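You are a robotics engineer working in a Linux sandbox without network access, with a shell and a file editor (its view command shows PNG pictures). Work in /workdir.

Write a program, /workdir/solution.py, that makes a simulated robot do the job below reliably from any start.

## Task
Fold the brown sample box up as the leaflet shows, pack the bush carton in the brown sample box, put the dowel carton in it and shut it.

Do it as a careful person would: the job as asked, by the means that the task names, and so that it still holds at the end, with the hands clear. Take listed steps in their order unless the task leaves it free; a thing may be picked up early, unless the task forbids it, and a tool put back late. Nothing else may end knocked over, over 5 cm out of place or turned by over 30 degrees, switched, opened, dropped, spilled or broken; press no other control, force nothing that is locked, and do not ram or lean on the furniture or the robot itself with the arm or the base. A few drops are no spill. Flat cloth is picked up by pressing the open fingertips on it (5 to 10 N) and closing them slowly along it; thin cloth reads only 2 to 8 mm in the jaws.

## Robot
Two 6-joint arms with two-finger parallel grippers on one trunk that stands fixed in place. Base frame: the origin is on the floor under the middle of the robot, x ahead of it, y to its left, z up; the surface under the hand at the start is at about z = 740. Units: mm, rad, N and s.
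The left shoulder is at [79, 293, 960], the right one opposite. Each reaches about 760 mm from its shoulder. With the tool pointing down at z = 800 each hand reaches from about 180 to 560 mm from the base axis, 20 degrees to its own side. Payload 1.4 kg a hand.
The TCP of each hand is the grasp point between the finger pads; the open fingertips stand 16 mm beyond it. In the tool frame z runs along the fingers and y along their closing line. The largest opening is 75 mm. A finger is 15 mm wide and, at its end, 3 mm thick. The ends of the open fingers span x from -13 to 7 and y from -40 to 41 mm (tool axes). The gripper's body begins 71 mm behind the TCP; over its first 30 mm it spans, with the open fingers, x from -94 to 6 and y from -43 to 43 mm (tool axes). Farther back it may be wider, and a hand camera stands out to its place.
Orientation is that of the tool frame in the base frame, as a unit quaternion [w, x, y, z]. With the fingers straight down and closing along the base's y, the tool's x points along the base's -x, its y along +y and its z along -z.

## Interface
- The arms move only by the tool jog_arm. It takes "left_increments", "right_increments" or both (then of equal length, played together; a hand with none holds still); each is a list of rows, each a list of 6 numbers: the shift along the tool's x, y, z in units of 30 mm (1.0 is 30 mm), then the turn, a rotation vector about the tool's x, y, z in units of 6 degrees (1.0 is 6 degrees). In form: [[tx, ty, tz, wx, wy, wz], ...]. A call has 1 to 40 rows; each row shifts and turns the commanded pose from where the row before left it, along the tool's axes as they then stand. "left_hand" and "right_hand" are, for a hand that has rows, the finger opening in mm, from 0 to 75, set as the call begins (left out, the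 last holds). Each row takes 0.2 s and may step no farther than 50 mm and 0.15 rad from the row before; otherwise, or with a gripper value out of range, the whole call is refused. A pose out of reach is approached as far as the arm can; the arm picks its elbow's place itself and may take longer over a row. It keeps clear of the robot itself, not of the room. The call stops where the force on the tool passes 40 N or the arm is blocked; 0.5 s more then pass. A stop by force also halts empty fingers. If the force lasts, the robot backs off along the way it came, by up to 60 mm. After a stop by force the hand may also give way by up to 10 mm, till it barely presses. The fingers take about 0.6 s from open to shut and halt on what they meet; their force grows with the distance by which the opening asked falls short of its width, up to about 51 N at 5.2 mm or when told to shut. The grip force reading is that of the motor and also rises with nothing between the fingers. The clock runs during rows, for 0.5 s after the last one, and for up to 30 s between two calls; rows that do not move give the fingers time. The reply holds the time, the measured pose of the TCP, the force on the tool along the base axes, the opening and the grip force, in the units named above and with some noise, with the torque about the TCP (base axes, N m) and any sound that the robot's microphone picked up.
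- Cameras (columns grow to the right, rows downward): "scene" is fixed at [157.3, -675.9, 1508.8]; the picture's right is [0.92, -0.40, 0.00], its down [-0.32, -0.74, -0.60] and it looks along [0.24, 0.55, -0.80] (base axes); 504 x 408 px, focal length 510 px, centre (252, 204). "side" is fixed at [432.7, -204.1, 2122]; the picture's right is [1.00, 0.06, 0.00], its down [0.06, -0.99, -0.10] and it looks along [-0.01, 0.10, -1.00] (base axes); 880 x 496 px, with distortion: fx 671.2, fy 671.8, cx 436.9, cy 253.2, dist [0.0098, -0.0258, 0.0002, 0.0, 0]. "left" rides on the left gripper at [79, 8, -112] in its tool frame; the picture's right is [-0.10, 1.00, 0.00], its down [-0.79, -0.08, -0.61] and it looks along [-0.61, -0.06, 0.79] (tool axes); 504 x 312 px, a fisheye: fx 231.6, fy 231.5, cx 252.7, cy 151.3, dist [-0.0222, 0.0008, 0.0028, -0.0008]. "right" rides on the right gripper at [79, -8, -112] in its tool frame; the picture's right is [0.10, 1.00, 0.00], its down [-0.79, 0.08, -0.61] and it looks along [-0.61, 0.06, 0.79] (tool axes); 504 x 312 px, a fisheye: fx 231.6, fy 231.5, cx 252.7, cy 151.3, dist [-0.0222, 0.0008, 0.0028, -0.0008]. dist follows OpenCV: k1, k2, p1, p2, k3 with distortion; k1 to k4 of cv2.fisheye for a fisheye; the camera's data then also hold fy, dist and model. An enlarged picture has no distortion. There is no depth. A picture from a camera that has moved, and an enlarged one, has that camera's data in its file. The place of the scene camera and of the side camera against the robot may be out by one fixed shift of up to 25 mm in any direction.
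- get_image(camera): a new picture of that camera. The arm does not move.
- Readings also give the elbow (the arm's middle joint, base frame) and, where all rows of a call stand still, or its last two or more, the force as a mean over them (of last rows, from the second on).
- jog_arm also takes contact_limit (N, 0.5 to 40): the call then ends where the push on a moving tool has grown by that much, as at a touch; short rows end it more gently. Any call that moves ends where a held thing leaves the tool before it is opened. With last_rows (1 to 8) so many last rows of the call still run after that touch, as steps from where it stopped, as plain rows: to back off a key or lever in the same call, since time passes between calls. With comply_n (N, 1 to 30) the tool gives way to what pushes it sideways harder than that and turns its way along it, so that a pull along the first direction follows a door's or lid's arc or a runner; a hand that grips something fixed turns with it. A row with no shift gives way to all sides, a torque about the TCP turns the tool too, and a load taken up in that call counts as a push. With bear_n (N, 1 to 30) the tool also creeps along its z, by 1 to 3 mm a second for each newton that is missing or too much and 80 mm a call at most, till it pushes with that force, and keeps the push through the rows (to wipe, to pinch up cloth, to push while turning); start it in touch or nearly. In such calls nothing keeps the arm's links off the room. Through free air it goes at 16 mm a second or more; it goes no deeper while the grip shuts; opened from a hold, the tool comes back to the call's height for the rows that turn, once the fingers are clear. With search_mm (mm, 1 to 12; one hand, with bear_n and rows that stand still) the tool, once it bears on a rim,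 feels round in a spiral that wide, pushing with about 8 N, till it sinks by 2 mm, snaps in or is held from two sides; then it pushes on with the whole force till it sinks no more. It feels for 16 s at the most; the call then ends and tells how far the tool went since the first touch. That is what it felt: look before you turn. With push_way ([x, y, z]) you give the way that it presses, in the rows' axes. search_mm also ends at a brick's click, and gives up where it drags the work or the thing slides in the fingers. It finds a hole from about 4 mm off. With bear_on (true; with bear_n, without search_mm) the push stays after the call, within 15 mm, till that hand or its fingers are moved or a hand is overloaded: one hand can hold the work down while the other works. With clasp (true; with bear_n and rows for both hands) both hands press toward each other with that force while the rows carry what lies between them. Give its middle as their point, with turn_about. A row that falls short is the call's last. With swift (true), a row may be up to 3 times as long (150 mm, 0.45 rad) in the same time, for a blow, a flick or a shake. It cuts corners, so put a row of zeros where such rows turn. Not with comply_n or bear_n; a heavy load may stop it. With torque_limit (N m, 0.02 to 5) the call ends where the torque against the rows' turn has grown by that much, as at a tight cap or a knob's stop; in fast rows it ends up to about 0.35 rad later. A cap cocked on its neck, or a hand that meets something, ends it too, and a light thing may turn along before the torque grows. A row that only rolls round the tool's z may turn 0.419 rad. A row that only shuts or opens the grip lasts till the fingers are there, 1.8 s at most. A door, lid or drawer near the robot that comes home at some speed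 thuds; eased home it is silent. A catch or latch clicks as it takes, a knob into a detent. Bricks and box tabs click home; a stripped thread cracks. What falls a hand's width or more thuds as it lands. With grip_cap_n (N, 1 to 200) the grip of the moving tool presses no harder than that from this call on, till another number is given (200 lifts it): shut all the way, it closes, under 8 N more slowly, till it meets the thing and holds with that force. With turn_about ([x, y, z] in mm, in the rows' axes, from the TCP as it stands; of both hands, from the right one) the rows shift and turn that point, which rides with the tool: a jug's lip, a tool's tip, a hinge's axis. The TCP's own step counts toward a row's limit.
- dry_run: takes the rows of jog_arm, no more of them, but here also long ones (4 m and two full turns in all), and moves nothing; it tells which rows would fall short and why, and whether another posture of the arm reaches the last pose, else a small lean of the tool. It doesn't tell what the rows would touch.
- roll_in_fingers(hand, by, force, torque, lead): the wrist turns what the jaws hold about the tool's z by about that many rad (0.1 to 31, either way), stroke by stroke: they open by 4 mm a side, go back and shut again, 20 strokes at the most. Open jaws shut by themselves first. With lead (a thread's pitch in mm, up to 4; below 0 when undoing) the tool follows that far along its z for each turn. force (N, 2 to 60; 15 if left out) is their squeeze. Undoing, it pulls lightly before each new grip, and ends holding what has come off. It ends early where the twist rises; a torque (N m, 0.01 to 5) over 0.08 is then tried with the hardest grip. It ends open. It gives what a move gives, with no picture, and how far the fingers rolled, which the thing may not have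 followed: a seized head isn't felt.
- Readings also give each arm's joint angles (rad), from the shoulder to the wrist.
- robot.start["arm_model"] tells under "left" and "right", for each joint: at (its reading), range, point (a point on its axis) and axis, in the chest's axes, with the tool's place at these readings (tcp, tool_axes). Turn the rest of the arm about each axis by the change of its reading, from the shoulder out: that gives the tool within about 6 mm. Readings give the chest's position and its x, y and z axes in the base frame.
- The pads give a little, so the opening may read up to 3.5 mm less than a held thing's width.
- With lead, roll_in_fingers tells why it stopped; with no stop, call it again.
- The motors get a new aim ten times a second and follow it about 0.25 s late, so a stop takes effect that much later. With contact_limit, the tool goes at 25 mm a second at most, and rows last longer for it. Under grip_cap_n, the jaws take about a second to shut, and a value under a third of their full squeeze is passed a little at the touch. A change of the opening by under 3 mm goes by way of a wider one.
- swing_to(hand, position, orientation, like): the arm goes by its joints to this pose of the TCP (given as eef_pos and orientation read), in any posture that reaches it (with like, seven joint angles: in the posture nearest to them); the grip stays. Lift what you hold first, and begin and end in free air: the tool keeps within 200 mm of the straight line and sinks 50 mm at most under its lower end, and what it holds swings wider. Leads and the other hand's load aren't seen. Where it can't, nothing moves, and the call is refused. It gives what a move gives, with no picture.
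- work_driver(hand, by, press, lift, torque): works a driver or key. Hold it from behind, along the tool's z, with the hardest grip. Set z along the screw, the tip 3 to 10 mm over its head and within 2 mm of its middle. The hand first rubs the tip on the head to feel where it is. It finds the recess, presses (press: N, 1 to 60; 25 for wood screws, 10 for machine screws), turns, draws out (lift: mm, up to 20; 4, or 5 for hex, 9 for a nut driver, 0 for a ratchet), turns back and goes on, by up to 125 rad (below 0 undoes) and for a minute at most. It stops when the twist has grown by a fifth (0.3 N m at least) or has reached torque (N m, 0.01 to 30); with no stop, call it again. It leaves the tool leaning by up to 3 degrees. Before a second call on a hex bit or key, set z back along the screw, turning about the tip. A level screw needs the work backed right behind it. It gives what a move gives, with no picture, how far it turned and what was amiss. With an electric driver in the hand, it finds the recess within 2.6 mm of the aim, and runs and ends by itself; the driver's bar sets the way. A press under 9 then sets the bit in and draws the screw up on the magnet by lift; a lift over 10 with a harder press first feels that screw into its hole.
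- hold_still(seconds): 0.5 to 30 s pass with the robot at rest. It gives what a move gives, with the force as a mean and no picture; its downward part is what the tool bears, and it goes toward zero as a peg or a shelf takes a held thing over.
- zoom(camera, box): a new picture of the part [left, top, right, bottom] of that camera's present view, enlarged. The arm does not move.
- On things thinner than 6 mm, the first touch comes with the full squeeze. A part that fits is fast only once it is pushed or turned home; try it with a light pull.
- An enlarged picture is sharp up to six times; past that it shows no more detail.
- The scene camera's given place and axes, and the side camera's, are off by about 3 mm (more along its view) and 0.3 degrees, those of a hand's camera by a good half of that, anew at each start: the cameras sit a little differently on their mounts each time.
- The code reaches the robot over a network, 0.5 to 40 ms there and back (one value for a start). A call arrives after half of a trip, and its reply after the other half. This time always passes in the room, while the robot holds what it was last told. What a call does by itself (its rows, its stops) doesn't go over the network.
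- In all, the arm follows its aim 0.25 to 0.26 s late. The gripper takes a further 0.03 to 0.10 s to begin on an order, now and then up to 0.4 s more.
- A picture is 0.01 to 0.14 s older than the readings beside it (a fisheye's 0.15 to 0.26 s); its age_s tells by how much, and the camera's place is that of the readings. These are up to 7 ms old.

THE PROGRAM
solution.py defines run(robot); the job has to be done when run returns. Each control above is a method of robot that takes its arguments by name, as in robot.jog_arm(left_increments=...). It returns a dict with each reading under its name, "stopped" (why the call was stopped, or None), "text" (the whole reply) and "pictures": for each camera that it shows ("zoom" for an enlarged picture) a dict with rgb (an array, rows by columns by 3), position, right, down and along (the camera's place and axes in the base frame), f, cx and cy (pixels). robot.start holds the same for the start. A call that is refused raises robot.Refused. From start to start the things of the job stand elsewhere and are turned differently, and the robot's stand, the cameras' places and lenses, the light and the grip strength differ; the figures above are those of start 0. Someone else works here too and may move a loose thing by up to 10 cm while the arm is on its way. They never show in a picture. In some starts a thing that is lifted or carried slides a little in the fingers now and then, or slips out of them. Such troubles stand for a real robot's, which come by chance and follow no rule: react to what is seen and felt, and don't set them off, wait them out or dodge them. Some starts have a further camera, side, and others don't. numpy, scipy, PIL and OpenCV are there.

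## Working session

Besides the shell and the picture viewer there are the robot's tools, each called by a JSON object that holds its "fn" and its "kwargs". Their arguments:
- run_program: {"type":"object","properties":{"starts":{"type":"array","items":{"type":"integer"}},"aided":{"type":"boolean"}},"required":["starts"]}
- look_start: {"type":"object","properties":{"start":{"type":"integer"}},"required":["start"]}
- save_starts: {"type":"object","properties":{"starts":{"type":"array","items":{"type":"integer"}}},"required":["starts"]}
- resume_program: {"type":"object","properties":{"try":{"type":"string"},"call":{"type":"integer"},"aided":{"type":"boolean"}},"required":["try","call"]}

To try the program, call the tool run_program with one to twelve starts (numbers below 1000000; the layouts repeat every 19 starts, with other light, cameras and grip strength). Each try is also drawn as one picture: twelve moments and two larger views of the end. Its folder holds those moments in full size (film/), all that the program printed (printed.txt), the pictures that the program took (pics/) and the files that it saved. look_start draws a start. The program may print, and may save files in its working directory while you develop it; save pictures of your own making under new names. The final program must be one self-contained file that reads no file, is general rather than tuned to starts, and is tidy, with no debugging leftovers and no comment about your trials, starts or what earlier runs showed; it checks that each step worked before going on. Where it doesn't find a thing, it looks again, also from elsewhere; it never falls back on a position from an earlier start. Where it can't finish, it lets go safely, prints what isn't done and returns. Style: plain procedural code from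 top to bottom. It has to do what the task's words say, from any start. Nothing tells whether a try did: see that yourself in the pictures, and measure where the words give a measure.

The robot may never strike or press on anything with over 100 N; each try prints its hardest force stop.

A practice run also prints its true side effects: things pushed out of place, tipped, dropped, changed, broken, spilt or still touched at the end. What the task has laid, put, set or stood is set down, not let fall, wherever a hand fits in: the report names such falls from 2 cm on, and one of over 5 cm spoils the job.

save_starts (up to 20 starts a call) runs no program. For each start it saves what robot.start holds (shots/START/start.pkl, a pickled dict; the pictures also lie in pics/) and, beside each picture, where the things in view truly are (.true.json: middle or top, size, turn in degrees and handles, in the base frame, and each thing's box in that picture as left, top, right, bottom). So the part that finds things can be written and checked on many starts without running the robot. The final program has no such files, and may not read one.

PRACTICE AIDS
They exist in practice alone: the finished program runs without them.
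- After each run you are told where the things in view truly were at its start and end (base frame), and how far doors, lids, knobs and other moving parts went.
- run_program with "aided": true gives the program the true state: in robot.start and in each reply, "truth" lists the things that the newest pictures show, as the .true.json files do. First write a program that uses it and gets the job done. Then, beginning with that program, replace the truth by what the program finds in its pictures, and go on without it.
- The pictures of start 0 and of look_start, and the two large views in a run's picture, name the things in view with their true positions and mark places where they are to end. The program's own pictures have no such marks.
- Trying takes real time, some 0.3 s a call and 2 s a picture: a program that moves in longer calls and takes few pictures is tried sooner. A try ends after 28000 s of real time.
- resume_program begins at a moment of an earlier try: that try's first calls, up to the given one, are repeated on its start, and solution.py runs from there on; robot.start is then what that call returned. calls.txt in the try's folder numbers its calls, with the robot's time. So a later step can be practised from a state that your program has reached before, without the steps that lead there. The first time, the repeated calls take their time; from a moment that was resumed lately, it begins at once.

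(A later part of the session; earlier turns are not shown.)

```bash
cd /workdir/dev; cat parts/a_base.py
```

```text
"""Fold the brown sample box, pack the bush carton and the dowel carton in it, and shut it.

Lengths are in mm, forces in N, hinge and tool angles in degrees, joint angles in rad.
The box frame lies on the table under the middle of the base: +y toward the lid, +x toward the robot.
The steps are written for a lid that points to the robot's right. If it points to the left, readings
and orders are mirrored (S.side = -1), so that the hands swap their parts.
"""
import re
from itertools import accumulate, product
from types import SimpleNamespace

import cv2
import numpy as np
from scipy.optimize import least_squares
from scipy.spatial.transform import Rotation

S = SimpleNamespace()
TABLE = 740
HANDS = ('left', 'right')
OTHER = {'left': 'right', 'right': 'left'}
JOINTS = [0, 1, 3, 4, 5, 6]
STIFFNESS = np.array([80, 80, 80, 10, 10, 10.0])
TIP = (0, 0, 16)
CAMERA = (84, 0, -118)
FULL_GRIP = 200

# Spread of an arm's errors: joint zeros, place of its foot, sag, place and turn of its camera.
ARM_SPREAD = np.r_[[.015] * 3, [.045] * 3, [15] * 3, .0003, .001, .001, [.005] * 3, [1.5] * 3, [.003] * 3]

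SIDES = ('near side', 'far side')
CARTONS = {'bush': (85, 48, 17), 'dowel': (75, 46, 17)}
SIDE = np.array([(91.5, -73.8), (146.8, -73.8), (146.8, 73.8), (91.5, 73.8)])
EAR = np.array([(94.6, 73.3), (144.8, 73.3), (144.8, 112.5), (135, 133.2), (94.6, 133.2)])
WING = np.array([(87, 138.2), (93.5, 139.8), (100.5, 143.3), (109, 150), (117, 158.3), (126, 172.5),
                 (134.2, 189.5), (134.2, 249.6), (87, 268.3)])


def whole(half):
    """The outline whose half at +x is given."""
    return np.r_[half, np.array(half)[::-1] * (-1, 1)]


# The blank. name: (panel it hangs on, point on the crease, direction of the crease, outline)
PANELS = {
    'base': (None, (0, 76.5), (-1, 0), whole([(91.5, -76.5), (91.5, 76.5)])),
    'near side': ('base', (91.5, 0), (0, -1), SIDE),
    'far side': ('base', (-91.5, 0), (0, 1), SIDE[::-1] * (-1, 1)),
    'near front ear': ('near side', (0, -73.3), (-1, 0), EAR[::-1] * (1, -1)),
    'far front ear': ('far side', (0, -73.3), (-1, 0), -EAR),
    'near back ear': ('near side', (0, 73.3), (1, 0), EAR),
    'far back ear': ('far side', (0, 73.3), (1, 0), EAR[::-1] * (-1, 1)),
    'front': ('base', (0, -76.5), (-1, 0), whole([(92.8, -132.2), (92.8, -76.5)])),
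    'top': ('front', (0, -131.5), (-1, 0), whole([(88.7, -138.4), (88.7, -131.5)])),
    'inner': ('top', (0, -138.4), (-1, 0), whole([(33, -192.1), (34.7, -195), (65.8, -195), (67.5, -192.1),
                                                  (86, -192.1), (88.6, -138.4)])),
    'back': ('base', (0, 76.5), (1, 0), whole([(91.5, 76.5), (91.5, 132.2)])),
    'lid': ('back', (0, 131.7), (1, 0), whole([(87.7, 131.7), (87.7, 275)])),
    'near wing': ('lid', (87, 0), (0, -1), WING),
    'far wing': ('lid', (-87, 0), (0, 1), WING[::-1] * (-1, 1)),
    'flap': ('lid', (0, 274.8), (1, 0), whole([(82.3, 274.8), (70.3, 321.5)])),
}


# ---------------------------------------------------------------- geometry

def pose(R=np.eye(3), p=(0, 0, 0)):
    T = np.eye(4)
    T[:3, :3], T[:3, 3] = R, p
    return T


def rot(vector):
    return cv2.Rodrigues(np.asarray(vector, float))[0]


def spin(x=0, y=0, z=0):
    return rot(np.radians([x, y, z]))


def rotvec(R):
    v = np.array([R[2, 1] - R[1, 2], R[0, 2] - R[2, 0], R[1, 0] - R[0, 1]]) / 2
    sine = np.linalg.norm(v)
    return v * np.arctan2(sine, (R[0, 0] + R[1, 1] + R[2, 2] - 1) / 2) / max(sine, 1e-12)


def inv(T):
    return pose(T[:3, :3].T, -T[:3, :3].T @ T[:3, 3])


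def apply(T, points):
    return np.asarray(points, float) @ T[:3, :3].T + T[:3, 3]


def difference(A, B):
    """Shift and turn from pose A to pose B, in the axes of A."""
    D = inv(A) @ B
    return np.r_[D[:3, 3], rotvec(D[:3, :3])]


def between(A, B, t):
    d = difference(A, B) * t
    return A @ pose(rot(d[3:]), d[:3])


def raised(T, height):
    return pose(p=(0, 0, height)) @ T


def on_table(x, y, yaw):
    return pose(spin(z=yaw), (x, y, TABLE))


def place_of(T):
    return np.array([T[0, 3], T[1, 3], np.degrees(np.arctan2(T[1, 0], T[0, 0])) % 360])


def hinge(axis, point, degrees):
    R = rot(np.radians(degrees) * np.asarray(axis))
    return pose(R, point - R @ point)


def panel_frames(angles):
    """A box that is tipped lies on its back wall and lid; its base then stands at the back wall's angle."""
    angles = {**angles, 'base': angles['back']} if angles.get('tipped') else angles
    frames = {None: np.eye(4)}
    for name, (parent, point, axis, _) in PANELS.items():
        frames[name] = frames[parent]
        if angles.get(name):
            frames[name] = frames[parent] @ hinge((*axis, 0), (*point, 1.5), angles[name])
    return frames


def facing(azimuth, pitch=0, roll=0):
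    """Fingers down and the camera toward this azimuth; with pitch > 0 the fingertips lead that way."""
    return spin(z=azimuth) @ spin(y=-pitch) @ spin(x=roll) @ np.diag([1, -1, -1])


def at(R, point, tip=TIP):
    """The tool pose that brings this point of the tool to that place."""
    return pose(R, point - R @ tip)


def push(T, force=(0, 0, 0), tip=TIP):
    """A waypoint: a tool pose, and the force (base axes) to exert at a point of the tool."""
    return T, np.r_[force, np.cross(T[:3, :3] @ tip, force) / 1000]


# ---------------------------------------------------------------- the arms

def real(hand):
    return hand if S.side > 0 else OTHER[hand]


def mirrored(T):
    M = np.diag([1, S.side, 1, 1])
    return M @ T @ M


def reading(hand, name):
    return S.reply[f'{real(hand)}_{name}']


def read_pose(hand):
    R = Rotation.from_quat(np.roll(reading(hand, 'orientation'), -1)).as_matrix()
    return mirrored(pose(R, reading(hand, 'eef_pos')))


def load_arms(side):
    S.side = side
    S.arm, S.error, S.command, S.goal, S.joints, S.bias, S.settled = ({} for _ in range(7))
    for hand in HANDS:
        model = S.start['arm_model'][real(hand)]
        chest = np.array(S.start['chest position'])
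        points = (np.array(model['point'])[JOINTS] + chest) * (1, side, 1)
        axes = np.array(model['axis'])[JOINTS] * (side, 1, side)
        axes /= np.linalg.norm(axes, axis=1, keepdims=True)
        twists = np.zeros((6, 4, 4))
        twists[:, :3, :3] = np.cross(np.eye(3), axes[:, None])
        twists[:, :3, 3] = np.cross(points, axes)
        u, _, vt = np.linalg.svd(np.array(model['tool_axes']).T)
        low, high = np.array(model['range'])[JOINTS].T
        S.arm[hand] = SimpleNamespace(at=np.array(model['at'])[JOINTS], low=low, high=high, points=points,
                                      axes=axes, twists=twists, tool=mirrored(pose(u @ vt, model['tcp'] + chest)))
        S.error[hand] = np.zeros(21)
        restart(hand)


def forward(hand, q):
    """Tool pose, points on the joint axes, and the axes, by the robot's own model."""
    arm = S.arm[hand]
    d = (q - arm.at)[:, None, None]
    steps = np.eye(4) + np.sin(d) * arm.twists + (1 - np.cos(d)) * (arm.twists @ arm.twists)
    F = np.array(list(accumulate(steps, np.matmul)))
    R = F[:, :3, :3]
    return F[-1] @ arm.tool, (R @ arm.points[..., None])[..., 0] + F[:, :3, 3], (R @ arm.axes[..., None])[..., 0]


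def jacobian(T, points, axes):
    return np.c_[np.cross(axes, T[:3, 3] - points), axes].T


def inverse(hand, goal, q):
    arm = S.arm[hand]
    weight = np.array([1, 1, 1, 200, 200, 200])
    for _ in range(40):
        T, points, axes = forward(hand, q)
        miss = weight * np.r_[goal[:3, 3] - T[:3, 3], rotvec(goal[:3, :3] @ T[:3, :3].T)]
        if np.linalg.norm(miss) < 0.05:
            break
        J = weight[:, None] * jacobian(T, points, axes)
        d = np.linalg.solve(J.T @ J + 25 * np.eye(6), J.T @ miss)
        q = q + d * min(1, 0.5 / abs(d).max())
        q[[2, 4]] = np.clip(q, arm.low, arm.high)[[2, 4]]
        q[5] = (q[5] + np.pi) % (2 * np.pi) - np.pi
    return q, np.linalg.norm(miss)


def gravity(hand, q):
    """The torque that the arm's own weight puts on each joint."""
    T, points, axes = forward(hand, q)
    centres = np.r_[(points[1:5] + points[2:]) / 2, [apply(T, (-40, 0, -90))]]
    weights = np.triu(np.ones((6, 5)), -1) * (1.47, 0.98, 0.47, 0.4, 0.55) * 9.81
    lever = weights @ centres - weights.sum(1, keepdims=True) * points
    return (lever[:, 0] * axes[:, 1] - lever[:, 1] * axes[:, 0]) / 1000


def true_pose(hand, q, error=None):
    """Where the tool really is at these joint readings."""
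    e = S.error[hand] if error is None else error
    return pose(p=e[6:9]) @ forward(hand, q + e[:6] + e[9:15] * gravity(hand, q))[0]


def solve(hand, goal, q):
    """Joint readings at which the tool really is at the goal, and by how much it falls short."""
    e, arm = S.error[hand], S.arm[hand]
    q, miss = inverse(hand, pose(p=-e[6:9]) @ goal, q + e[:6])
    q = q - e[:6] - e[9:15] * gravity(hand, q - e[:6])
    return q, miss + 200 * abs(q - np.clip(q, arm.low, arm.high)).sum()


def read_joints(hand):
    return inverse(hand, read_pose(hand), np.array(reading(hand, 'joint angles'))[JOINTS])[0]


def where(hand):
    return true_pose(hand, read_joints(hand))


def restart(hand):
    """Go on from the measured pose, as the robot does after a stop."""
    S.command[hand], S.joints[hand] = read_pose(hand), read_joints(hand)
    S.goal[hand], S.bias[hand], S.settled[hand] = push(where(hand)), np.zeros(6), 0


def settle(hand):
    """The robot's commanded pose is not told, but in free air the readings scatter round it."""
    S.settled[hand] += 1
    S.command[hand] = between(S.command[hand], read_pose(hand), max(1 / S.settled[hand], 0.15))


def give(hand, q, wrench):
    """How far beyond q the soft joints must be sent so that the tool exerts this wrench."""
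    return jacobian(*forward(hand, q)).T @ (wrench / (1000, 1000, 1000, 1, 1, 1)) / STIFFNESS


def trim(hand, share=1.0):
    """Add what the joints still lack to the orders that follow."""
    S.bias[hand] = S.bias[hand] + share * (S.joints[hand] - read_joints(hand))


def pieces(A, B, step, turn):
    d = difference(A, B)
    return int(np.ceil(max(1, np.linalg.norm(d[:3]) / step, np.degrees(np.linalg.norm(d[3:])) / turn)))


def waypoints(path):
    return [w if isinstance(w, tuple) else push(w) for w in (path if isinstance(path, list) else [path])]


def refined(hand, path, step, turn):
    (A, a), rows = S.goal[hand], []
    for B, b in waypoints(path):
        n = max(pieces(A, B, step, turn), int(np.ceil(np.linalg.norm((b - a)[:3]) / 2)))
        rows += [(between(A, B, t), a + (b - a) * t) for t in np.arange(1, n + 1) / n]
        A, a = B, b
    return rows


def plan_rows(ways, slack):
    """For each row: its waypoint's number, and each hand's increments, command and joints."""
    rows, command, joints = [], dict(S.command), dict(S.joints)
    for k, goals in enumerate(zip(*ways.values())):
        aims = {}
        for hand, (T, wrench) in zip(ways, goals):
            joints[hand], miss = solve(hand, T, joints[hand])
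            if miss > slack:
                raise RuntimeError(f'the {real(hand)} hand cannot reach its goal')
            q = joints[hand] + give(hand, joints[hand], wrench) + S.bias[hand]
            aims[hand] = forward(hand, np.clip(q, S.arm[hand].low + 0.01, S.arm[hand].high - 0.01))[0]
        for left in range(max(pieces(command[hand], aims[hand], 48, 8.4) for hand in ways), 0, -1):
            row = {}
            for hand in ways:
                T = between(command[hand], aims[hand], 1 / left)
                d = difference(mirrored(command[hand]), mirrored(T))
                row[hand] = (np.r_[d[:3] / 30, np.degrees(d[3:]) / 6].tolist(), T, joints[hand])
                command[hand] = T
            rows.append((k, row))
    return rows


def play(ways, options, slack):
    """Send the rows. Where the robot stops, return the waypoint's number and the reason."""
    rows = plan_rows(ways, slack)
    for first in range(0, len(rows), 40):
        part = rows[first:first + 40]
        orders = {f'{real(hand)}_increments': [row[hand][0] for _, row in part] for hand in ways}
        S.reply = S.robot.jog_arm(**orders, **options)
        k, row = part[-1]
        for hand in ways:
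            (_, S.command[hand], S.joints[hand]), S.goal[hand] = row[hand], ways[hand][k]
        if S.reply['stopped']:
            number = re.search(r'row (\d+)', S.reply['stopped'])
            return part[min(int(number[1]), len(part)) - 1 if number else -1][0], S.reply['stopped']
        if 'out of reach' in S.reply['text']:
            return k, 'a row fell short'
    return None


def take_stop(reason):
    """After a stop both arms go on from where they are. Card that slides in the fingers stops them harmlessly."""
    bias = dict(S.bias)
    for hand in HANDS:
        restart(hand)
    if 'left the tool' not in reason:
        raise RuntimeError(reason)
    S.bias = bias


def move(paths, grip=None, cap=None, step=25, turn=7, still=0, slack=12):
    """Move each hand through its waypoints; the fingers begin to move as the call begins."""
    ways = {hand: refined(hand, path, step, turn) for hand, path in paths.items()}
    options = {f'{real(hand)}_hand': float(np.clip(w, 0, 75)) for hand, w in (grip or {}).items()}
    if cap:
        options['grip_cap_n'] = cap
    for _ in range(4):
        n = max(map(len, ways.values())) + still
        ways = {hand: way + way[-1:] * (n - len(way)) for hand, way in ways.items()}
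        stop = play(ways, options, slack)
        if not stop:
            return
        ways = {hand: ways[hand][stop[0]:] if hand in ways else [S.goal[hand]] for hand in HANDS}
        still = 0
        take_stop(stop[1])
    raise RuntimeError(stop[1])


def fingers(hand, width, cap=None):
    """Open or shut the fingers with the arms at rest."""
    orders = {f'{real(hand)}_increments': [[0] * 6], f'{real(hand)}_hand': float(np.clip(width, 0, 75))}
    S.reply = S.robot.jog_arm(**orders, **({'grip_cap_n': cap} if cap else {}))
    if S.reply['stopped']:
        goals = dict(S.goal)
        take_stop(S.reply['stopped'])
        move(goals)


def wait(seconds):
    S.reply = S.robot.hold_still(seconds=seconds)


def off_shoulder(hand, T):
    """The pose, shifted outward as far as the camera needs to swing past the arm's own shoulder."""
    outward = (apply(T, CAMERA) - S.arm[hand].points[0]) * (1, 1, 0)
    return pose(p=outward * max(0, 115 / np.linalg.norm(outward) - 1)) @ T


def travel(goals, grip=None, still=0):
    """Through free air by the joints, never under the straight line's height, with the grip cap lifted."""
    paths = {}
    for hand, goal in goals.items():
        q0, z0 = S.joints[hand], S.goal[hand][0][2, 3]
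        q1, miss = solve(hand, goal, solve(hand, goal, q0)[0])
        if miss > 1:
            q1 = solve(hand, goal, solve(hand, goal, S.arm[hand].at)[0])[0]
        n = int(np.ceil(abs(q1 - q0).max() / 0.12))
        poses = [(true_pose(hand, q0 + (q1 - q0) * k / n), z0 + (goal[2, 3] - z0) * k / n) for k in range(1, n)]
        paths[hand] = [off_shoulder(hand, raised(T, max(0, z - T[2, 3]))) for T, z in poses] + [goal]
    move(paths, grip, FULL_GRIP if grip else None, step=45, turn=8.2, still=still)
    for hand in goals:
        settle(hand)


def homeward(hand, point):
    """The azimuth from this point to the hand's shoulder."""
    d = S.arm[hand].points[0] - point
    return np.degrees(np.arctan2(d[1], d[0]))


def span(hand, point):
    return np.linalg.norm((S.arm[hand].points[0] - point)[:2])


def leaning(hand, point, lean, twist=0):
    """Fingertips on this point, the hand leaning toward its shoulder."""
    return at(facing(homeward(hand, point), -lean) @ spin(z=-twist), point)


def spheres(hand, q):
    """Centres and radii of spheres round the gripper's body, its camera and the arm."""
    T, points, _ = forward(hand, q)
    body = [(x, y, -86, 16) for x in (-79, -56, -32, -9) for y in (-28, 0, 28)]
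    body += [(-45, 0, z, 32) for z in (-125, -145, -165)] + [(*CAMERA, 22)]
    body = np.array(body + [(x, 0, -123, 10) for x in range(0, 70, 15)], float)
    links = np.r_[np.linspace(points[4], points[3], 4), np.linspace(points[3], points[2], 9)]
    return np.r_[apply(T, body[:, :3]), links], np.r_[body[:, 3], [42] * 4, [34] * 9]


def margin(hand, path, alone=False):
    """About how many mm there are to spare on these waypoints: to joint limits, robot, table and other hand."""
    arm, q, spare = S.arm[hand], S.joints[hand], []
    others, their_radii = spheres(OTHER[hand], S.joints[OTHER[hand]])
    for T, wrench in waypoints(path):
        q, miss = solve(hand, T, solve(hand, T, q)[0])
        if miss > 1:
            return -100 - miss
        sent = q + give(hand, q, wrench)
        centres, radii = spheres(hand, sent)
        beside_trunk = abs(centres[:, 2] - 830) < 40 + radii
        spare += [200 * min(*(np.minimum(q, sent) - arm.low), *(arm.high - np.maximum(q, sent))) - 10,
                  np.min((centres[:, 0] - radii)[beside_trunk], initial=999) - 190]
        centres, radii = spheres(hand, q)
        spare.append((centres[:, 2] - radii).min() - TABLE + 5)
        if not alone:
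            spare.append((np.linalg.norm(centres[:, None] - others, axis=2) - radii[:, None] - their_radii).min() - 28)
    return min(spare)


def choose(hand, path, options, enough=8, alone=False):
    """The first of the options whose path(*option) has enough margin, else the best; and that margin."""
    tried = []
    for option in options:
        tried.append((margin(hand, path(*option), alone), option))
        if tried[-1][0] >= enough:
            break
    return max(tried, key=lambda t: t[0])[::-1]
```

```bash
cd /workdir/dev; cat parts/e_shut.py parts/z_run.py; cat /tmp/lf.py; cat /tmp/dr2.py; cat wrap.py
```

```text
# ---------------------------------------------------------------- the back wall and the lid

def poke(y, z, roll, offset, force=(0, 0)):
    """Over the box's middle line, the hand rolled toward the front. The point that lies offset mm toward the front
    from between the fingertips is at (y, z), and exerts the force along y and z."""
    box, tip = on_table(*S.place), (0, offset, 16)
    return push(box @ at(facing(0, 0, roll), (0, y, z), tip), box[:3, :3] @ (0, *force), tip)


def left_tip(offset):
    """(y, z) of that point of the left hand."""
    return apply(inv(on_table(*S.place)) @ where('left'), (0, offset, 16))[1:]


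def behind_lid(back, lid, lean=45, out=115):
    """Closed fingertips on the lid's outside, so far out from its crease, with the hinges at these angles."""
    return poke(*apply(panel_frames({'back': back, 'lid': lid})['lid'], (0, 131.7 + out, 0))[1:], -lean, 3)


def on_flap(back, lid, flap):
    """(y, z) of the spot on the flap's outside on which a fingertip pushes."""
    return apply(panel_frames({'back': back, 'lid': lid, 'flap': flap})['flap'], (0, 274.8 + 27, 0))[1:]


def see_box(*unsure):
    """Look at the folded box from over its front, with the left hand."""
    rest('right')
    find_box('left', poke(-110, 125, 15, 0)[0], *unsure)


def way_under_lid():
    """Closed fingers go in under the lid and carry it up. They move inward as soon as the hand clears the lid,
    so that it is the back wall's crease that gives way and not the lid's."""
    return [poke(y, z, -lean, 3) for y, z, lean in (
        (342, 100, 42), (342, 18, 48), (296, 15, 55), (286, 48, 60), (264, 83, 66), (232, 109, 68), (192, 115, 68),
        (160, 119, 65), (123, 127, 55), (88, 135, 40), (54, 133, 35))]


def lift_lid():
    """Tilt the box by a side till the other hand gets well under the lid. Then press the box down by that side,
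    and lift the lid on till the back wall's crease has given way."""
    box, way = on_table(*S.place), way_under_lid()
    floors = [box @ hinge((1, 0, 0), (0, -76.5, 0), tilt) for tilt in (0, 9, 18, 27)]
    _, grip = pinch_side(('left',), SIDES, (25,), floors, 30)
    if grip is None:
        return
    move({'left': [floor @ grip for floor in floors[1:]]}, step=5, turn=2.5)
    travel({'right': way[0][0]}, {'right': 0})
    move({'right': way[4:6]}, step=20)
    move({'left': [push(floors[k] @ grip, (0, 0, -press)) for k, press in ((2, 3), (1, 10), (0, 14))]}, step=5, turn=2)
    move({'right': way[6:8]}, step=15)
    wait(5)
    S.angles['back'] = springs_back_to(42)
    move({'right': way[6::-1]}, step=20)
    move({'left': box @ grip})
    release_side('left', box, grip)


def push_back_up():
    """Hold the floor down, slip the other hand under the lid, and push the back wall upright."""
    way = way_under_lid()
    travel({'right': way[0][0]}, {'right': 0})
    hold_down('left', poke(0, 2, 25, 0)[0], 14)
    move({'right': way[1:]}, step=15)
    wait(12)
    move({'right': way[-2::-1]}, step=20)
    lift_off('left')
    S.angles['back'] = springs_back_to(80)


def raise_back():
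    for wanted in range(39, 31, -1):
        if not attempt(see_box, 'back'):
            continue
        if S.angles['back'] > wanted:
            return True
        if near_station(LID_STATION, 22, 5):
            attempt(push_back_up if S.angles['back'] > 10 else lift_lid)
        else:
            bring_to(LID_STATION)
    return False


def crease_lid():
    """The wings and the flap are creased against the table, with the box tipped onto its raised back wall."""
    return (raise_panel('far wing', FRONT_STATION, 86.5, 60, 85) and bring_to(NEAR_WING_STATION, tipped=True)
            and raise_panel('near wing', NEAR_WING_STATION, 86.5, 46, 85) and bring_to(LID_STATION, 20, 5, True)
            and raise_panel('flap', LID_STATION, 38))


def stand_box_up():
    return bring_to(LID_STATION, 20, 5) and raise_back()


# ---------------------------------------------------------------- packing and shutting

def slot_in_box(x, y=-2):
    return place_of(on_table(*S.place) @ pose(spin(z=90), (x, y, 0)))


def reach_in_box(name):
    """How far the carton reaches toward the box's walls; 1 where it would begin to hinder the wings or the flap."""
    corners = (np.indices((2, 2, 1)).reshape(3, -1).T - (0.5, 0.5, 0)) * CARTONS[name]
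    corners = apply(inv(on_table(*S.place)) @ on_table(*S.cartons[name]), corners)
    return abs((corners[:, :2] - (0, 6)) / (81, 65)).max()


def put_in(name, x):
    """Take a carton up, look at the box once more, and set the carton down in it, x from its middle."""
    rest('right')
    if not holding('left'):
        options = [(way_to_carry('left', (S.cartons[name], slot_in_box(x) + (0, 0, turn)), (0, -8, 8, -14, 14)), turn)
                   for turn in (0, 180)]
        (way, spare), turn = max(options, key=lambda option: (min(option[0][1], 3), -abs(option[0][0][1])))
        if spare < 0:
            if near_station(LID_STATION, 10, 4):
                move_carton(name)
            else:
                bring_to(LID_STATION, 10, 4)
            return False
        S.carry = way, np.array([0, 0, turn])
        if not pick('left', name, way, 3 if reach_in_box(name) < 1.3 else 0):
            return False
    way, turn = S.carry
    move({'left': raised(S.goal['left'][0], TABLE + 100 - S.goal['left'][0][2, 3])})
    find_box('left', over_carton(slot_in_box(x, -45) + turn, way, 100))
    travel({'left': over_carton(slot_in_box(x) + turn, way, 80)})
    if not holding('left'):
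        seek_carton(name)
        return False
    set_down('left', name, slot_in_box(x) + turn, way, 3)
    see_carton('left', name, S.goal['left'][0])
    return reach_in_box(name) < 1


def pack(name, x):
    for _ in range(8):
        if attempt(put_in, name, x):
            return True
    return False


def pack_bush():
    return pack('bush', -35)


def pack_dowel():
    return pack('dowel', 35)


def swing_lid():
    """The left hand keeps the box from sliding while the right pushes the lid more than half shut, and holds it."""
    back, lid = S.angles['back'], S.angles['lid']
    travel({'right': poke(300, 130, -45, 3)[0], 'left': poke(-110, 70, 50, 0)[0]}, {hand: 0 for hand in HANDS})
    move({'left': [poke(-92, 50, 50, 0), poke(-80, 49, 50, 0)]}, step=10)
    move({'right': [behind_lid(a, lid) for a in np.linspace(back - 15, 85, 6)] + [behind_lid(90, max(12, lid), 35)]
          + [behind_lid(90, a, 40 - a / 4, 100) for a in (25, 40) if a > lid] + [behind_lid(90, 55, 26, 100)]}, step=15)
    move({'left': [poke(-150, 60, 50, 0), poke(-140, 170, 25, 22.5)], 'right': behind_lid(90, 55, 45, 85)})
    S.angles.update(back=90, lid=54)


def stand_behind():
    """Anchor the right fingertips on the table behind the back wall. The box will come to rest against them."""
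    travel({'right': poke(70, 150, -45, 3)[0]}, {'right': 0})
    travel({'right': poke(99, 90, -18, 0)[0]})
    move({'right': poke(86, 14, -18, 0)}, step=15, still=1)
    trim('right')
    move({'right': [poke(82, 6, -18, 0), poke(82, 1, -18, 0, (0, -14))]}, step=5)
    box = on_table(*S.place)
    S.place = place_of(box @ pose(p=(0, apply(inv(box) @ where('right'), TIP)[1] - 82, 0)))


def fold_flap_in(start):
    """Push the flap toward the lid's crease till it points behind the front wall, and lower it there.
    It is folded no farther than it must be, since only its spring will keep the lid shut."""
    for lid, flap in ((62, start + 10), (63, 74), (64, 86), (67, 97), (72, 104), (76, 106), (80, 102)):
        p = on_flap(85, lid, flap)
        y, z = ((81.3, 56.5) - p) / np.linalg.norm((81.3, 56.5) - p)
        force = 0.075 * max(0, flap - start)
        move({'left': poke(*p, 25, 22.5, (force * y + z, force * z - y))}, step=8)
        if np.linalg.norm(left_tip(22.5) - p) > 22:
            raise RuntimeError('the lid does not go down')
        trim('left', 0.8)


def tuck_lid():
    """One left fingertip folds the flap in behind the front wall; the other then presses the lid down."""
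    if S.angles['back'] < 75 or S.angles['lid'] < 45:
        swing_lid()
    travel({'left': poke(-140, 170, 25, 22.5)[0]}, {'left': 45}, still=1)
    if not look('left', 'lid', 'flap') or S.angles['lid'] < 44:
        raise RuntimeError('the lid has not swung over')
    back, lid, flap = S.angles['back'], S.angles['lid'], np.clip(S.angles['flap'], 30, 62)
    move({'left': poke(*on_flap(back, lid, flap) + (-3, 15), 25, 22.5)})
    move({'left': poke(*on_flap(back, lid + 3, flap + 7), 25, 22.5, (0, -1.5))}, step=8)
    stand_behind()
    fold_flap_in(flap)
    S.bias['left'] = np.zeros(6)
    move({'left': poke(-19, 79, 11, -22.5, (1, -3))}, step=5, turn=3.5)
    move({'left': poke(-20, 77, 8, -37.5, (0, -3))}, {'left': 75}, step=6)
    move({'left': [poke(-23, 68, 3, -37.5, (0, -4)), poke(-26, 57, 0, -37.5, (0, -8))]}, step=6, turn=3.5)
    if left_tip(-37.5)[1] > 68:
        raise RuntimeError('the flap does not go in')
    wait(10)
    S.bias['right'] = np.zeros(6)
    move({'right': [poke(83, 6, -18, 0), poke(110, 70, -22, 0)]})
    move({'left': [poke(-26, 58, 0, -37.5, (0, -2)), poke(-26, 66, 0, -37.5)]}, step=3)
    move({'left': poke(-30, 130, 4, -37.5)}, step=15)
    S.angles.update(back=90, lid=91, flap=88)


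def press_lid():
    hold_down('left', poke(-45, 57, 0, 0)[0], 6)
    wait(8)
    lift_off('left')
    S.angles.update(back=90, lid=91)


def shut_box():
    for _ in range(9):
        if not attempt(see_box, 'lid', 'back', 'flap', 'lid'):
            continue
        ajar = 180 - S.angles['back'] - S.angles['lid']
        if S.angles['back'] > 80 and ajar < 6:
            return True
        if S.angles['back'] > 80 and ajar < 14:
            attempt(press_lid)
        elif near_station(LID_STATION, 55, 12):
            attempt(tuck_lid)
        else:
            bring_to(LID_STATION)
    return False
# ---------------------------------------------------------------- the job

STEPS = ((find_blank, 'find the flat box'),
         (park_cartons, 'move the cartons out of the way'),
         (lay_out_blank, 'lay the flat box out'),
         (fold_sides, 'raise the sides'),
         (fold_ears, 'fold the ears in'),
         (fold_front, 'roll the front wall over and lock it'),
         (raise_back, 'raise the back wall'),
         (crease_lid, 'fold the wings and the flap'),
         (stand_box_up, 'stand the box on its floor'),
         (pack_bush, 'pack the bush carton'),
         (pack_dowel, 'pack the dowel carton'),
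         (shut_box, 'shut the lid'))


def begin(robot):
    S.robot, S.reply, S.start = robot, robot.start, {key: robot.start[key] for key in ('arm_model', 'chest position')}
    S.grey, S.angles, S.held = {}, {**dict.fromkeys(PANELS, 0), 'tipped': False}, dict.fromkeys(HANDS)
    load_arms(1)


def put_back(hand):
    """Set a carton that is still in the fingers down where it was taken from."""
    name, way, floor = S.held[hand], *S.taken
    travel({hand: over_carton(S.cartons[name], way, 85)})
    set_down(hand, name, S.cartons[name], way, floor)


def run(robot):
    begin(robot)
    for number, (step, _) in enumerate(STEPS):
        if not attempt(step):
            print('Not done:', '; '.join(words for _, words in STEPS[number:]))
            break
    else:
        print('The box is folded, packed and shut.')
    for hand in HANDS:
        if holding(hand):
            attempt(put_back, hand)
        attempt(rest, hand)
import sys;sys.path.insert(0,'/workdir/dev');import wrap,numpy as np
np.set_printoptions(suppress=True,linewidth=200,precision=0)
m=wrap.load();S=m.S
d=wrap.data(sys.argv[1]);name=sys.argv[4]
for e in d['log']:
    if int(sys.argv[2])<=e['n']<=int(sys.argv[3]) and e['name']=='jog_arm':
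        r=e['r'];vars(S).update(d['hist'][e['n']]);S.reply=r;p,an,c,t=wrap.truth(r.get('truth'),S.side)
        h='right';w=m.reading(h,'width');T=m.inv(m.crease_frame(name))@m.where(h)
        tips=m.apply(T,[(0,w/2,16),(0,-w/2,16)]);tips=tips[np.argsort(tips[:,0])]
        F=m.crease_frame(name)[:3,:3].T@m.reading(h,'force')
        print(e['n'],[s for s in e['stack'] if s not in('attempt','play','move','call')][-1][:5],p,f'{an.get(name,np.nan):.0f}','in',tips[0],'out',tips[1,::2],'w',round(w),'g',round(m.reading(h,'gripper_force')),'F',F,(r['stopped'] or '')[28:60])
import sys;sys.path.insert(0,'/workdir/dev');import wrap,numpy as np,glob,pickle,collections
m=wrap.load();S=m.S;rows=[]
for f in sorted(glob.glob('/workdir/runs/*/dev.pkl')):
    if int(f.split('/')[-2][:3])<80 or '095_start112' in f: continue
    try: d=pickle.load(open(f,'rb'))
    except EOFError: continue
    L=[e for e in d['log'] if 'drag' in e['stack'] and 'slide' in e['stack'] and 'travel' not in e['stack']]
    groups=[]
    for e in L:
        if groups and groups[-1][-1]['n']==e['n']-1: groups[-1].append(e)
        else: groups.append([e])
    for g in groups:
        if len(g)<3: continue
        for real in ('left','right'):
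            if real+'_increments' not in g[0]['args']: continue
            def st(e):
                vars(S).update(d['hist'][e['n']]);S.reply=e['r'];h=m.real(real);p=wrap.truth(e['r'].get('truth'),S.side)[0]
                return h,m.apply(m.where(h),m.TIP),S.goal[h][0],p
            h,a,Ta,pa=st(g[0]);_,b,Tb,pb=st(g[-2])
            if pa is None or pb is None: continue
            want=(m.apply(Tb,m.TIP)-m.apply(Ta,m.TIP))[:2];n=np.linalg.norm(want)
            if n<20: continue
            out=(a-S.arm[h].points[0])[:2];out/=np.linalg.norm(out)
            lean=np.degrees(np.arcsin(Ta[:2,2]@out))
            card=m.apply(m.on_table(*pb)@m.inv(m.on_table(*pa)),a)-a
            rows.append((round(lean/5)*5,want@out/n,n,(b-a)[:2]@want/n**2,card[:2]@want/n**2,g[-2]['r'][real+'_force'][2]))
R=np.array(rows)
for lean in sorted(set(R[:,0])):
    for name,sel in (('out',R[:,1]>0.5),('side',abs(R[:,1])<=0.5),('in',R[:,1]<-0.5)):
        r=R[(R[:,0]==lean)&sel]
        if len(r): print(f'lean {lean:.0f} {name:4s} n {len(r):3d} tip share med {np.median(r[:,3]):.2f} min {r[:,3].min():.2f} | card share med {np.median(r[:,4]):.2f} p10 {np.percentile(r[:,4],10):.2f} | Fz med {np.median(r[:,5]):.0f} max {r[:,5].max():.0f}')
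"""development wrapper: logs calls, pictures and state; not part of the final program"""
import sys,glob,copy,pickle,time,types,traceback,os
import numpy as np
np.set_printoptions(suppress=True,linewidth=220)
def build():
    src='\n\n'.join(open(f).read().rstrip('\n')+'\n' for f in sorted(glob.glob('/workdir/dev/parts/*.py')))
    return src
def load(src=None,path='<sol>'):
    m=types.ModuleType('sol');exec(compile(src or build(),path,'exec'),m.__dict__);return m
NAMES={'right side':'near side','left side':'far side','right front ear':'near front ear','left front ear':'far front ear','right back ear':'near back ear','left back ear':'far back ear','front wall':'front','wall top':'top','inner wall':'inner','back wall':'back','lid':'lid','right lid wing':'near wing','left lid wing':'far wing','lid flap':'flap'}
def truth(t,side=1):
    """(place, angles, cartons, tilt) in the virtual world"""
    if not t: return None,{},{},0
    d={e['name']:e for e in t};ang={};P=[];Q=[]
    for k,n in NAMES.items():
        e=d.get('brown sample box '+k)
        if e is None: continue
        if side<0: n=n.replace('near','@').replace('far','near').replace('@','far')
        ang[n]=e['now']
        p={'near side':(91.5,0),'far side':(-91.5,0),'front':(0,-76.5),'back':(0,76.5)}.get(n)
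        if p: P.append(p);Q.append(np.array(e['pivot'][:2])*(1,side))
    b=d.get('brown sample box');place=None
    if b: P.append((0,0));Q.append(np.array(b['centre'][:2])*(1,side))
    if len(P)>1:
        P=np.array(P,float);P[:,1]=76.5+(P[:,1]-76.5)*np.cos(np.radians((b or {}).get('tilt',0)))
        P=np.array(P)@[1,1j];Q=np.array(Q)@[1,1j]
        y=np.angle(((Q-Q.mean())*np.conj(P-P.mean())).sum());c=Q.mean()-P.mean()*np.exp(1j*y)
        place=np.array([c.real,c.imag,np.degrees(y)%360])
    cart={n:np.array([e['centre'][0],side*e['centre'][1],side*e['yaw'],e['centre'][2],e.get('tilt',0)]) for n in ('bush','dowel') for e in [d.get(n+' carton')] if e}
    return place,ang,cart,(b or {}).get('tilt',0)
class Proxy:
    def __init__(s,robot,sol,n=0):
        s.r=robot;s.sol=sol;s.n=n;s.start=robot.start;s.Refused=robot.Refused;s.hist={};s.log=[];s.pics=[];s.marks={};s.truth=robot.start.get('truth');s.t=robot.start.get('time_s',0);s.tag=''
    def state(s): return {k:(v if k in('start','arm','sets') else copy.deepcopy(v)) for k,v in vars(s.sol.S).items() if k not in('robot','reply')}
    def __getattr__(s,name):
        def call(**a):
            S=s.sol.S;s.hist[s.n]=s.state()
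            r=getattr(s.r,name)(**a);s.n+=1;s.t=r.get('time_s',s.t);s.truth=r.get('truth',s.truth)
            st=[f.name for f in traceback.extract_stack()[:-1] if f.filename.endswith('sol.py')]
            e=dict(n=s.n,name=name,args={k:(v if not k.endswith('ments') else len(v)) for k,v in a.items()},r={k:v for k,v in r.items() if k!='pictures'},stack=st,tag=s.tag)
            s.log.append(e)
            for k,p in r.get('pictures',{}).items(): s.pics.append(dict(n=s.n,cam=a.get('camera'),pic=p,stack=st))
            extra=[l for l in r['text'].split('\n') if l and not l.startswith(('left_','right_','time_s','chest','left joints','right joints','stops so far','truth'))]
            if extra and name!='get_image' and name!='zoom' and 'left the tool' not in extra[0]: print(f'  [{s.n}] {st[-4:-2]}',' | '.join(extra)[:170])
            return r
        return call
    def save(s):
        s.hist[s.n]=s.state()
        pickle.dump(dict(hist=s.hist,log=s.log,pics=s.pics,marks=s.marks),open('dev.pkl','wb'))
def folder(run): return glob.glob(f'/workdir/runs/{run:03d}_*')[0]
def data(run): return pickle.load(open(folder(run)+'/dev.pkl','rb'))
def setup(robot):
    src=build();path=os.path.abspath('sol.py');open(path,'w').write(src);sol=load(src,path)
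    return sol,Proxy(robot,sol)
def say(*a): print(*a,file=open('notes.txt','a'))
def instrument(m,P):
    """print what the program believes beside the truth"""
    S=m.S;look=m.look;choose=m.choose
    def short(n): return ''.join(w[0] for w in n.split()[:-1])+n.split()[-1][:4]
    def tr(): return truth(P.truth,S.side)
    def lk(h,*u):
        t=time.time();ok=look(h,*u);p,a,c,tilt=tr()
        d='' if p is None else ' d'+str(((S.place-p+180)%360-180).round(1))
        say(f'{P.n} t{P.t:.0f} look {h[0]}',ok if not ok else '',S.place.round().astype(int),d,' '.join(f"{short(n)} {S.angles[n]:.0f}/{a.get(n,float('nan')):.0f}" for n in m.PANELS if n in u or (n in a and abs(a[n]-S.angles[n])>4)),f'tilt{tilt}'*(tilt>1),'T'*bool(S.angles.get('tipped')))
        return ok
    m.look=lk
    sc=m.see_carton
    def see(h,name,hover):
        ok=sc(h,name,hover);c=tr()[2].get(name);p=S.cartons[name]
        say(f'{P.n} t{P.t:.0f} carton',name,h[0],ok,p.round().astype(int),'' if c is None else ((p-c[:3]+90)%180-90).round(1));return ok
    m.see_carton=see
    def ch(h,path,options,*a,**k):
        r=choose(h,path,options,*a,**k);who=traceback.extract_stack()[-2].name
        if not who.startswith('way_to') and (r[1]<5 or P.verbose): say('  choose',who,h[0],r[0],round(r[1]))
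        return r
    m.choose=ch;P.verbose=False
class Abort(Exception): pass
def job(robot,steps,resume=None,extra=None,fails=2):
    """steps: names of step functions (or (name,args)); resume: (run, step name or call number)"""
    m,P=setup(robot);S=m.S;t0=time.time();instrument(m,P);m.P=P
    try:
        if resume:
            d=data(resume[0],robot) ;n=d['marks'].get(resume[1],resume[1]);vars(S).update(copy.deepcopy(d['hist'][n] if n not in d.get('at',{}) else d['at'][n]))
            S.angles.setdefault('tipped',False);S.robot=P;S.reply=robot.start;P.n=n;P.hist={k:v for k,v in d['hist'].items() if k<=n};P.marks={k:v for k,v in d['marks'].items() if v<=n}
        else: m.begin(P)
        if extra: extra(m,P)
        rt=m.retreat;cnt=[0]
        def retreat():
            cnt[0]+=1
            if cnt[0]>fails: raise Abort()
            rt()
        m.retreat=retreat
        for name in steps:
            P.marks[name]=P.n
            ok=name(m,P) if callable(name) else m.attempt(getattr(m,name))
            if callable(name): del P.marks[name]
            p,a,c,_=truth(P.truth,S.side)
            print(f"== {getattr(name,'__name__',name)} {ok} call {P.n} t{P.t:.0f}",'' if p is None else p.round().astype(int))
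            if ok is False: break
        print('wall',round(time.time()-t0),' '.join(f'{k}:{v:.0f}' for k,v in truth(P.truth,S.side)[1].items()))
    except Abort: print('ABORT',P.n)
    finally: P.save()
def data(run,robot=None):
    fs=glob.glob(f'/workdir/runs/{run:03d}_*') if isinstance(run,int) else glob.glob(f'/workdir/runs/{run}')
    if len(fs)>1: fs=[f for f in fs if f.split('_')[-1]==os.getcwd().split('_')[-1]]
    return pickle.load(open(fs[0]+'/dev.pkl','rb'))
```

```bash
cd /workdir; ls runs | tail -8; cat runs/097_start131/notes.txt | head -80; cat runs/097_start131/printed.txt | head -60
```

```text
096_start125
096_start126
096_start127
096_start129
096_start131
096_start150
097_start123
097_start131
15 t16 carton bush l True [571 222 -18] [1.5 8.5 0.6]
25 t31 carton dowel l True [612  96   2] [ 1.7  3.6 -0.3]
34 t44 carton dowel l True [463 153   2] [-0.5  7.6 -0.3]
44 t58 look r  [ 345 -147  203]  d[-0.4  4.8 -0.7]   
53 t77 look r  [326 -50 185]  d[-3.1  8.5 -0.5]   
74 t102 look r  [327 -51 185]  d[-1.9  7.4 -0.4] fside 0/0  
89 t131 look r  [327 -52 184]  d[ 0.1  6.1 -0.9] fside 1/0  
103 t158 look r  [316 -55 184]  d[-1.4  6.5 -0.6] fside 0/0  
112 t180 look r  [330 -37 181]  d[-5.4  8.9 -0.3]   
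115 t184 look r  [335 -41 181]  d[-0.3  5.2  0. ] fside 3/0  
131 t205 look r  [333 -39 181]  d[0.6 7.8 0.3] fside 16/16  
151 t233 look r  [333 -37 182]  d[ 0.9 10.3  0.7] fside 24/25  
169 t258 look r  [333 -40 182]  d[0.4 8.7 0.4] fside 39/39  
  choose way_across r (-15, -10, -1) -1
179 t282 look r  [333 -41 182]  d[ 0.1  4.2 -0.5] fside 84/83  
190 t304 look r  [381 -23 176]  d[-5.   6.5 -0.3]   
  choose way_across r (-15, 40, 1) 1
193 t308 look r  [380 -25 176]  d[-5.4  4.6 -0.1] nside 7/0  
  choose way_across r (-15, 40, 1) -2
  choose way_across r (-15, 40, 1) 1
206 t325 look r  [383 -26 176]  d[-4.8  4.1 -0.1] nside 7/0  
  choose way_across r (-15, 40, 1) 1
  choose way_across r (-15, 40, 1) 3
223 t348 look r  [411 -11 174]  d[-3.7  3.4 -0.1] nside 15/17  
233 t365 look r  [390 -14 175]  d[-4.2  6.8 -0.2]   
236 t368 look r  [389 -16 175]  d[-5.2  4.3  0.1] nside 16/17  
255 t393 look r  [424   2 165]  d[-6.2  2.6  0.1] nside 17/16  
264 t411 look r  [404 -16 171]  d[-4.3  6.4 -0.2]   
284 t442 look r  [410 -18 174]  d[-4.4  6.  -0.3] fside 84/66  
294 t458 look r  [392 -25 174]  d[-5.4  6.2 -0.1]   
297 t462 look r  [392 -26 174]  d[-5.4  4.8  0.1] nside 16/16  
315 t486 look r  [439  -7 169]  d[-5.   1.9 -0.1] nside 23/24  
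324 t504 look r  [404 -17 172]  d[-3.4  5.8 -0.4]   
337 t528 look r  [412 -15 173]  d[-4.1  5.9 -0.4] nside 23/24 fside 66/66  
346 t544 look r  [404 -22 173]  d[-1.9  5.  -0.6]   
  choose pinch_side l ('far side', -30, -25, -1) -106
356 t565 look r  [419 -20 176]  d[-4.5  6.4 -0.1] nside 23/24 fside 66/66  
365 t581 look r  [398 -25 175]  d[-3.9  6.6 -0.3]   
368 t585 look r  [398 -24 175]  d[-3.6  7.4 -0.3] nside 24/24  
386 t610 look r  [399 -24 175]  d[-3.7  7.2 -0.2] nside 32/32  
401 t630 look r  [419 -29 175]  d[-5.6  3.8 -0.3] nside 62/62  
412 t646 look r  [392 -24 175]  d[-4.3  3.8 -0.6]   
415 t650 look r  [392 -21 176]  d[-4.6  6.8 -0. ] nside 62/62  
425 t672 look r  [394 -19 175]  d[-3.5  4.1 -0.3] nside 76/76  
444 t701 look r  [411 -21 175]  d[-4.3  6.6 -0.1] nside 79/80  
462 t729 look r  [429 -23 173]  d[-3.3  5.6 -0.4] nside 82/81  
472 t745 look r  [371 -27 177]  d[-3.6  4.8 -0.3]   
475 t748 look r  [375 -27 177]  d[-0.2  4.4 -0.1] nside 81/81 fside 68/67 nbear 0/-1 fbear -2/-1  
489 t786 look r  [375 -27 177]  d[ 0.   4.4 -0.2] nside 80/79 fside 69/67 nbear 92/89 fbear -2/-1  
502 t820 look r  [363 -30 173]  d[-2.6  5.8  0.3] nside 80/79 fside 77/77 nbear 93/89 fbear 91/86  
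505 t826 look l  [364 -31 173]  d[-1.4  5.4  0.2] nbear 93/89 fbear 91/86 inne 0/0  
521 t849 look l  [364 -31 173]  d[-2.   5.9  0.1] nbear 93/89 fbear 91/86 inne 16/16  
537 t871 look l  [364 -30 173]  d[-1.3  6.4 -0. ] nbear 93/88 fbear 91/86 inne 27/28  
540 t875 look l  [364 -31 173]  d[-1.5  4.7 -0.4] nside 78/79 fside 77/77 nfear -0/-1 ffear -1/-1 nbear 93/88 fbear 91/86  
554 t918 look l  [362 -31 173]  d[-1.9  5.  -0.2] nside 81/nan fside 77/nan nfear 82/80 ffear -2/-1 nbear 93/88 fbear 91/86  
568 t952 look l  [367 -32 173]  d[-2.8  3.7 -0.3] nside 81/80 fside 83/nan nfear 82/80 ffear 82/81 nbear 93/88  
607 t1047 look l  [368 -31 173]  d[-1.8  5.5 -0.2] nbear 93/88 fbear 91/86 fron 88/90  
== find_blank True call 12 t9 [ 346 -152  204]
== park_cartons True call 41 t54 [ 346 -152  204]
== lay_out_blank True call 71 t94 [329 -58 185]
  [250] ['attempt', 'lift'] stopped in row 2 (right hand): the force on the tool passed its limit at 51 N (the readings are from after the stop); the commanded pose is now the measured one
lift: stopped in row 2 (right hand): the force on the tool passed its limit at 51 N (the readings are from after the stop); the commanded pose is now the measured one
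  [271] ['rest', 'travel'] stopped in row 1 (right hand): the force on the tool passed its limit at 40 N (the readings are from after the stop); the commanded pose is now the measured one
overlook: stopped in row 1 (right hand): the force on the tool passed its limit at 40 N (the readings are from after the stop); the commanded pose is now the measured one
  [272] ['attempt', 'retreat'] stopped in row 1 (right hand): the force on the tool passed its limit at 40 N (the readings are from after the stop); the commanded pose is now the measured one
could not draw back: stopped in row 1 (right hand): the force on the tool passed its limit at 40 N (the readings are from after the stop); the commanded pose is now the measured one
  [274] ['attempt', 'retreat'] stopped in row 3 (right hand): the force on the tool passed its limit at 40 N (the readings are from after the stop); the commanded pose is now the measured one
could not draw back: stopped in row 3 (right hand): the force on the tool passed its limit at 40 N (the readings are from after the stop); the commanded pose is now the measured one
  [275] ['attempt', 'retreat'] stopped in row 4 (right hand): the force on the tool passed its limit at 40 N (the readings are from after the stop); the commanded pose is now the measured one
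could not draw back: stopped in row 4 (right hand): the force on the tool passed its limit at 40 N (the readings are from after the stop); the commanded pose is now the measured one
  [310] ['attempt', 'lift'] stopped in row 2 (right hand): the force on the tool passed its limit at 46 N (the readings are from after the stop); the commanded pose is now the measured one
lift: stopped in row 2 (right hand): the force on the tool passed its limit at 46 N (the readings are from after the stop); the commanded pose is now the measured one
  [330] ['carry', 'pinch_side'] stopped in row 3 (right hand): the force on the tool passed its limit at 40 N (the readings are from after the stop); the commanded pose is now the measured one
carry: stopped in row 3 (right hand): the force on the tool passed its limit at 40 N (the readings are from after the stop); the commanded pose is now the measured one
  [332] ['attempt', 'retreat'] stopped in row 3 (right hand): the force on the tool passed its limit at 40 N (the readings are from after the stop); the commanded pose is now the measured one
could not draw back: stopped in row 3 (right hand): the force on the tool passed its limit at 40 N (the readings are from after the stop); the commanded pose is now the measured one
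  [333] ['attempt', 'retreat'] stopped in row 4 (right hand): the force on the tool passed its limit at 40 N (the readings are from after the stop); the commanded pose is now the measured one
could not draw back: stopped in row 4 (right hand): the force on the tool passed its limit at 40 N (the readings are from after the stop); the commanded pose is now the measured one
  [390] ['attempt', 'bend'] stopped in row 11 (right hand): the force on the tool passed its limit at 40 N (the readings are from after the stop); the commanded pose is now the measured one
bend: stopped in row 11 (right hand): the force on the tool passed its limit at 40 N (the readings are from after the stop); the commanded pose is now the measured one
glance: the right hand cannot reach its goal
  [396] ['attempt', 'retreat'] right hand out of reach, approached as far as the arm can: row 1 (row 1: joint 4 at its end (1 is at the shoulder); short by 22.0 mm and 0.0 rad)
could not draw back: a row fell short
  [398] ['attempt', 'retreat'] right hand out of reach, approached as far as the arm can: row 2 (row 2: joint 4 at its end (1 is at the shoulder); short by 12.0 mm and 0.0 rad)
could not draw back: a row fell short
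== fold_sides True call 462 t729 [432 -29 173]
== fold_ears True call 568 t952 [370 -36 173]
  [600] ['roll_front', 'lock_front'] heard: click, click
== fold_front True call 607 t1047 [370 -37 173]
wall 685 near side:89 far side:89 near front ear:90 far front ear:90 near back ear:88 far back ear:86 front:90 top:80 inner:99 back:0 lid:-0 flap:0
```

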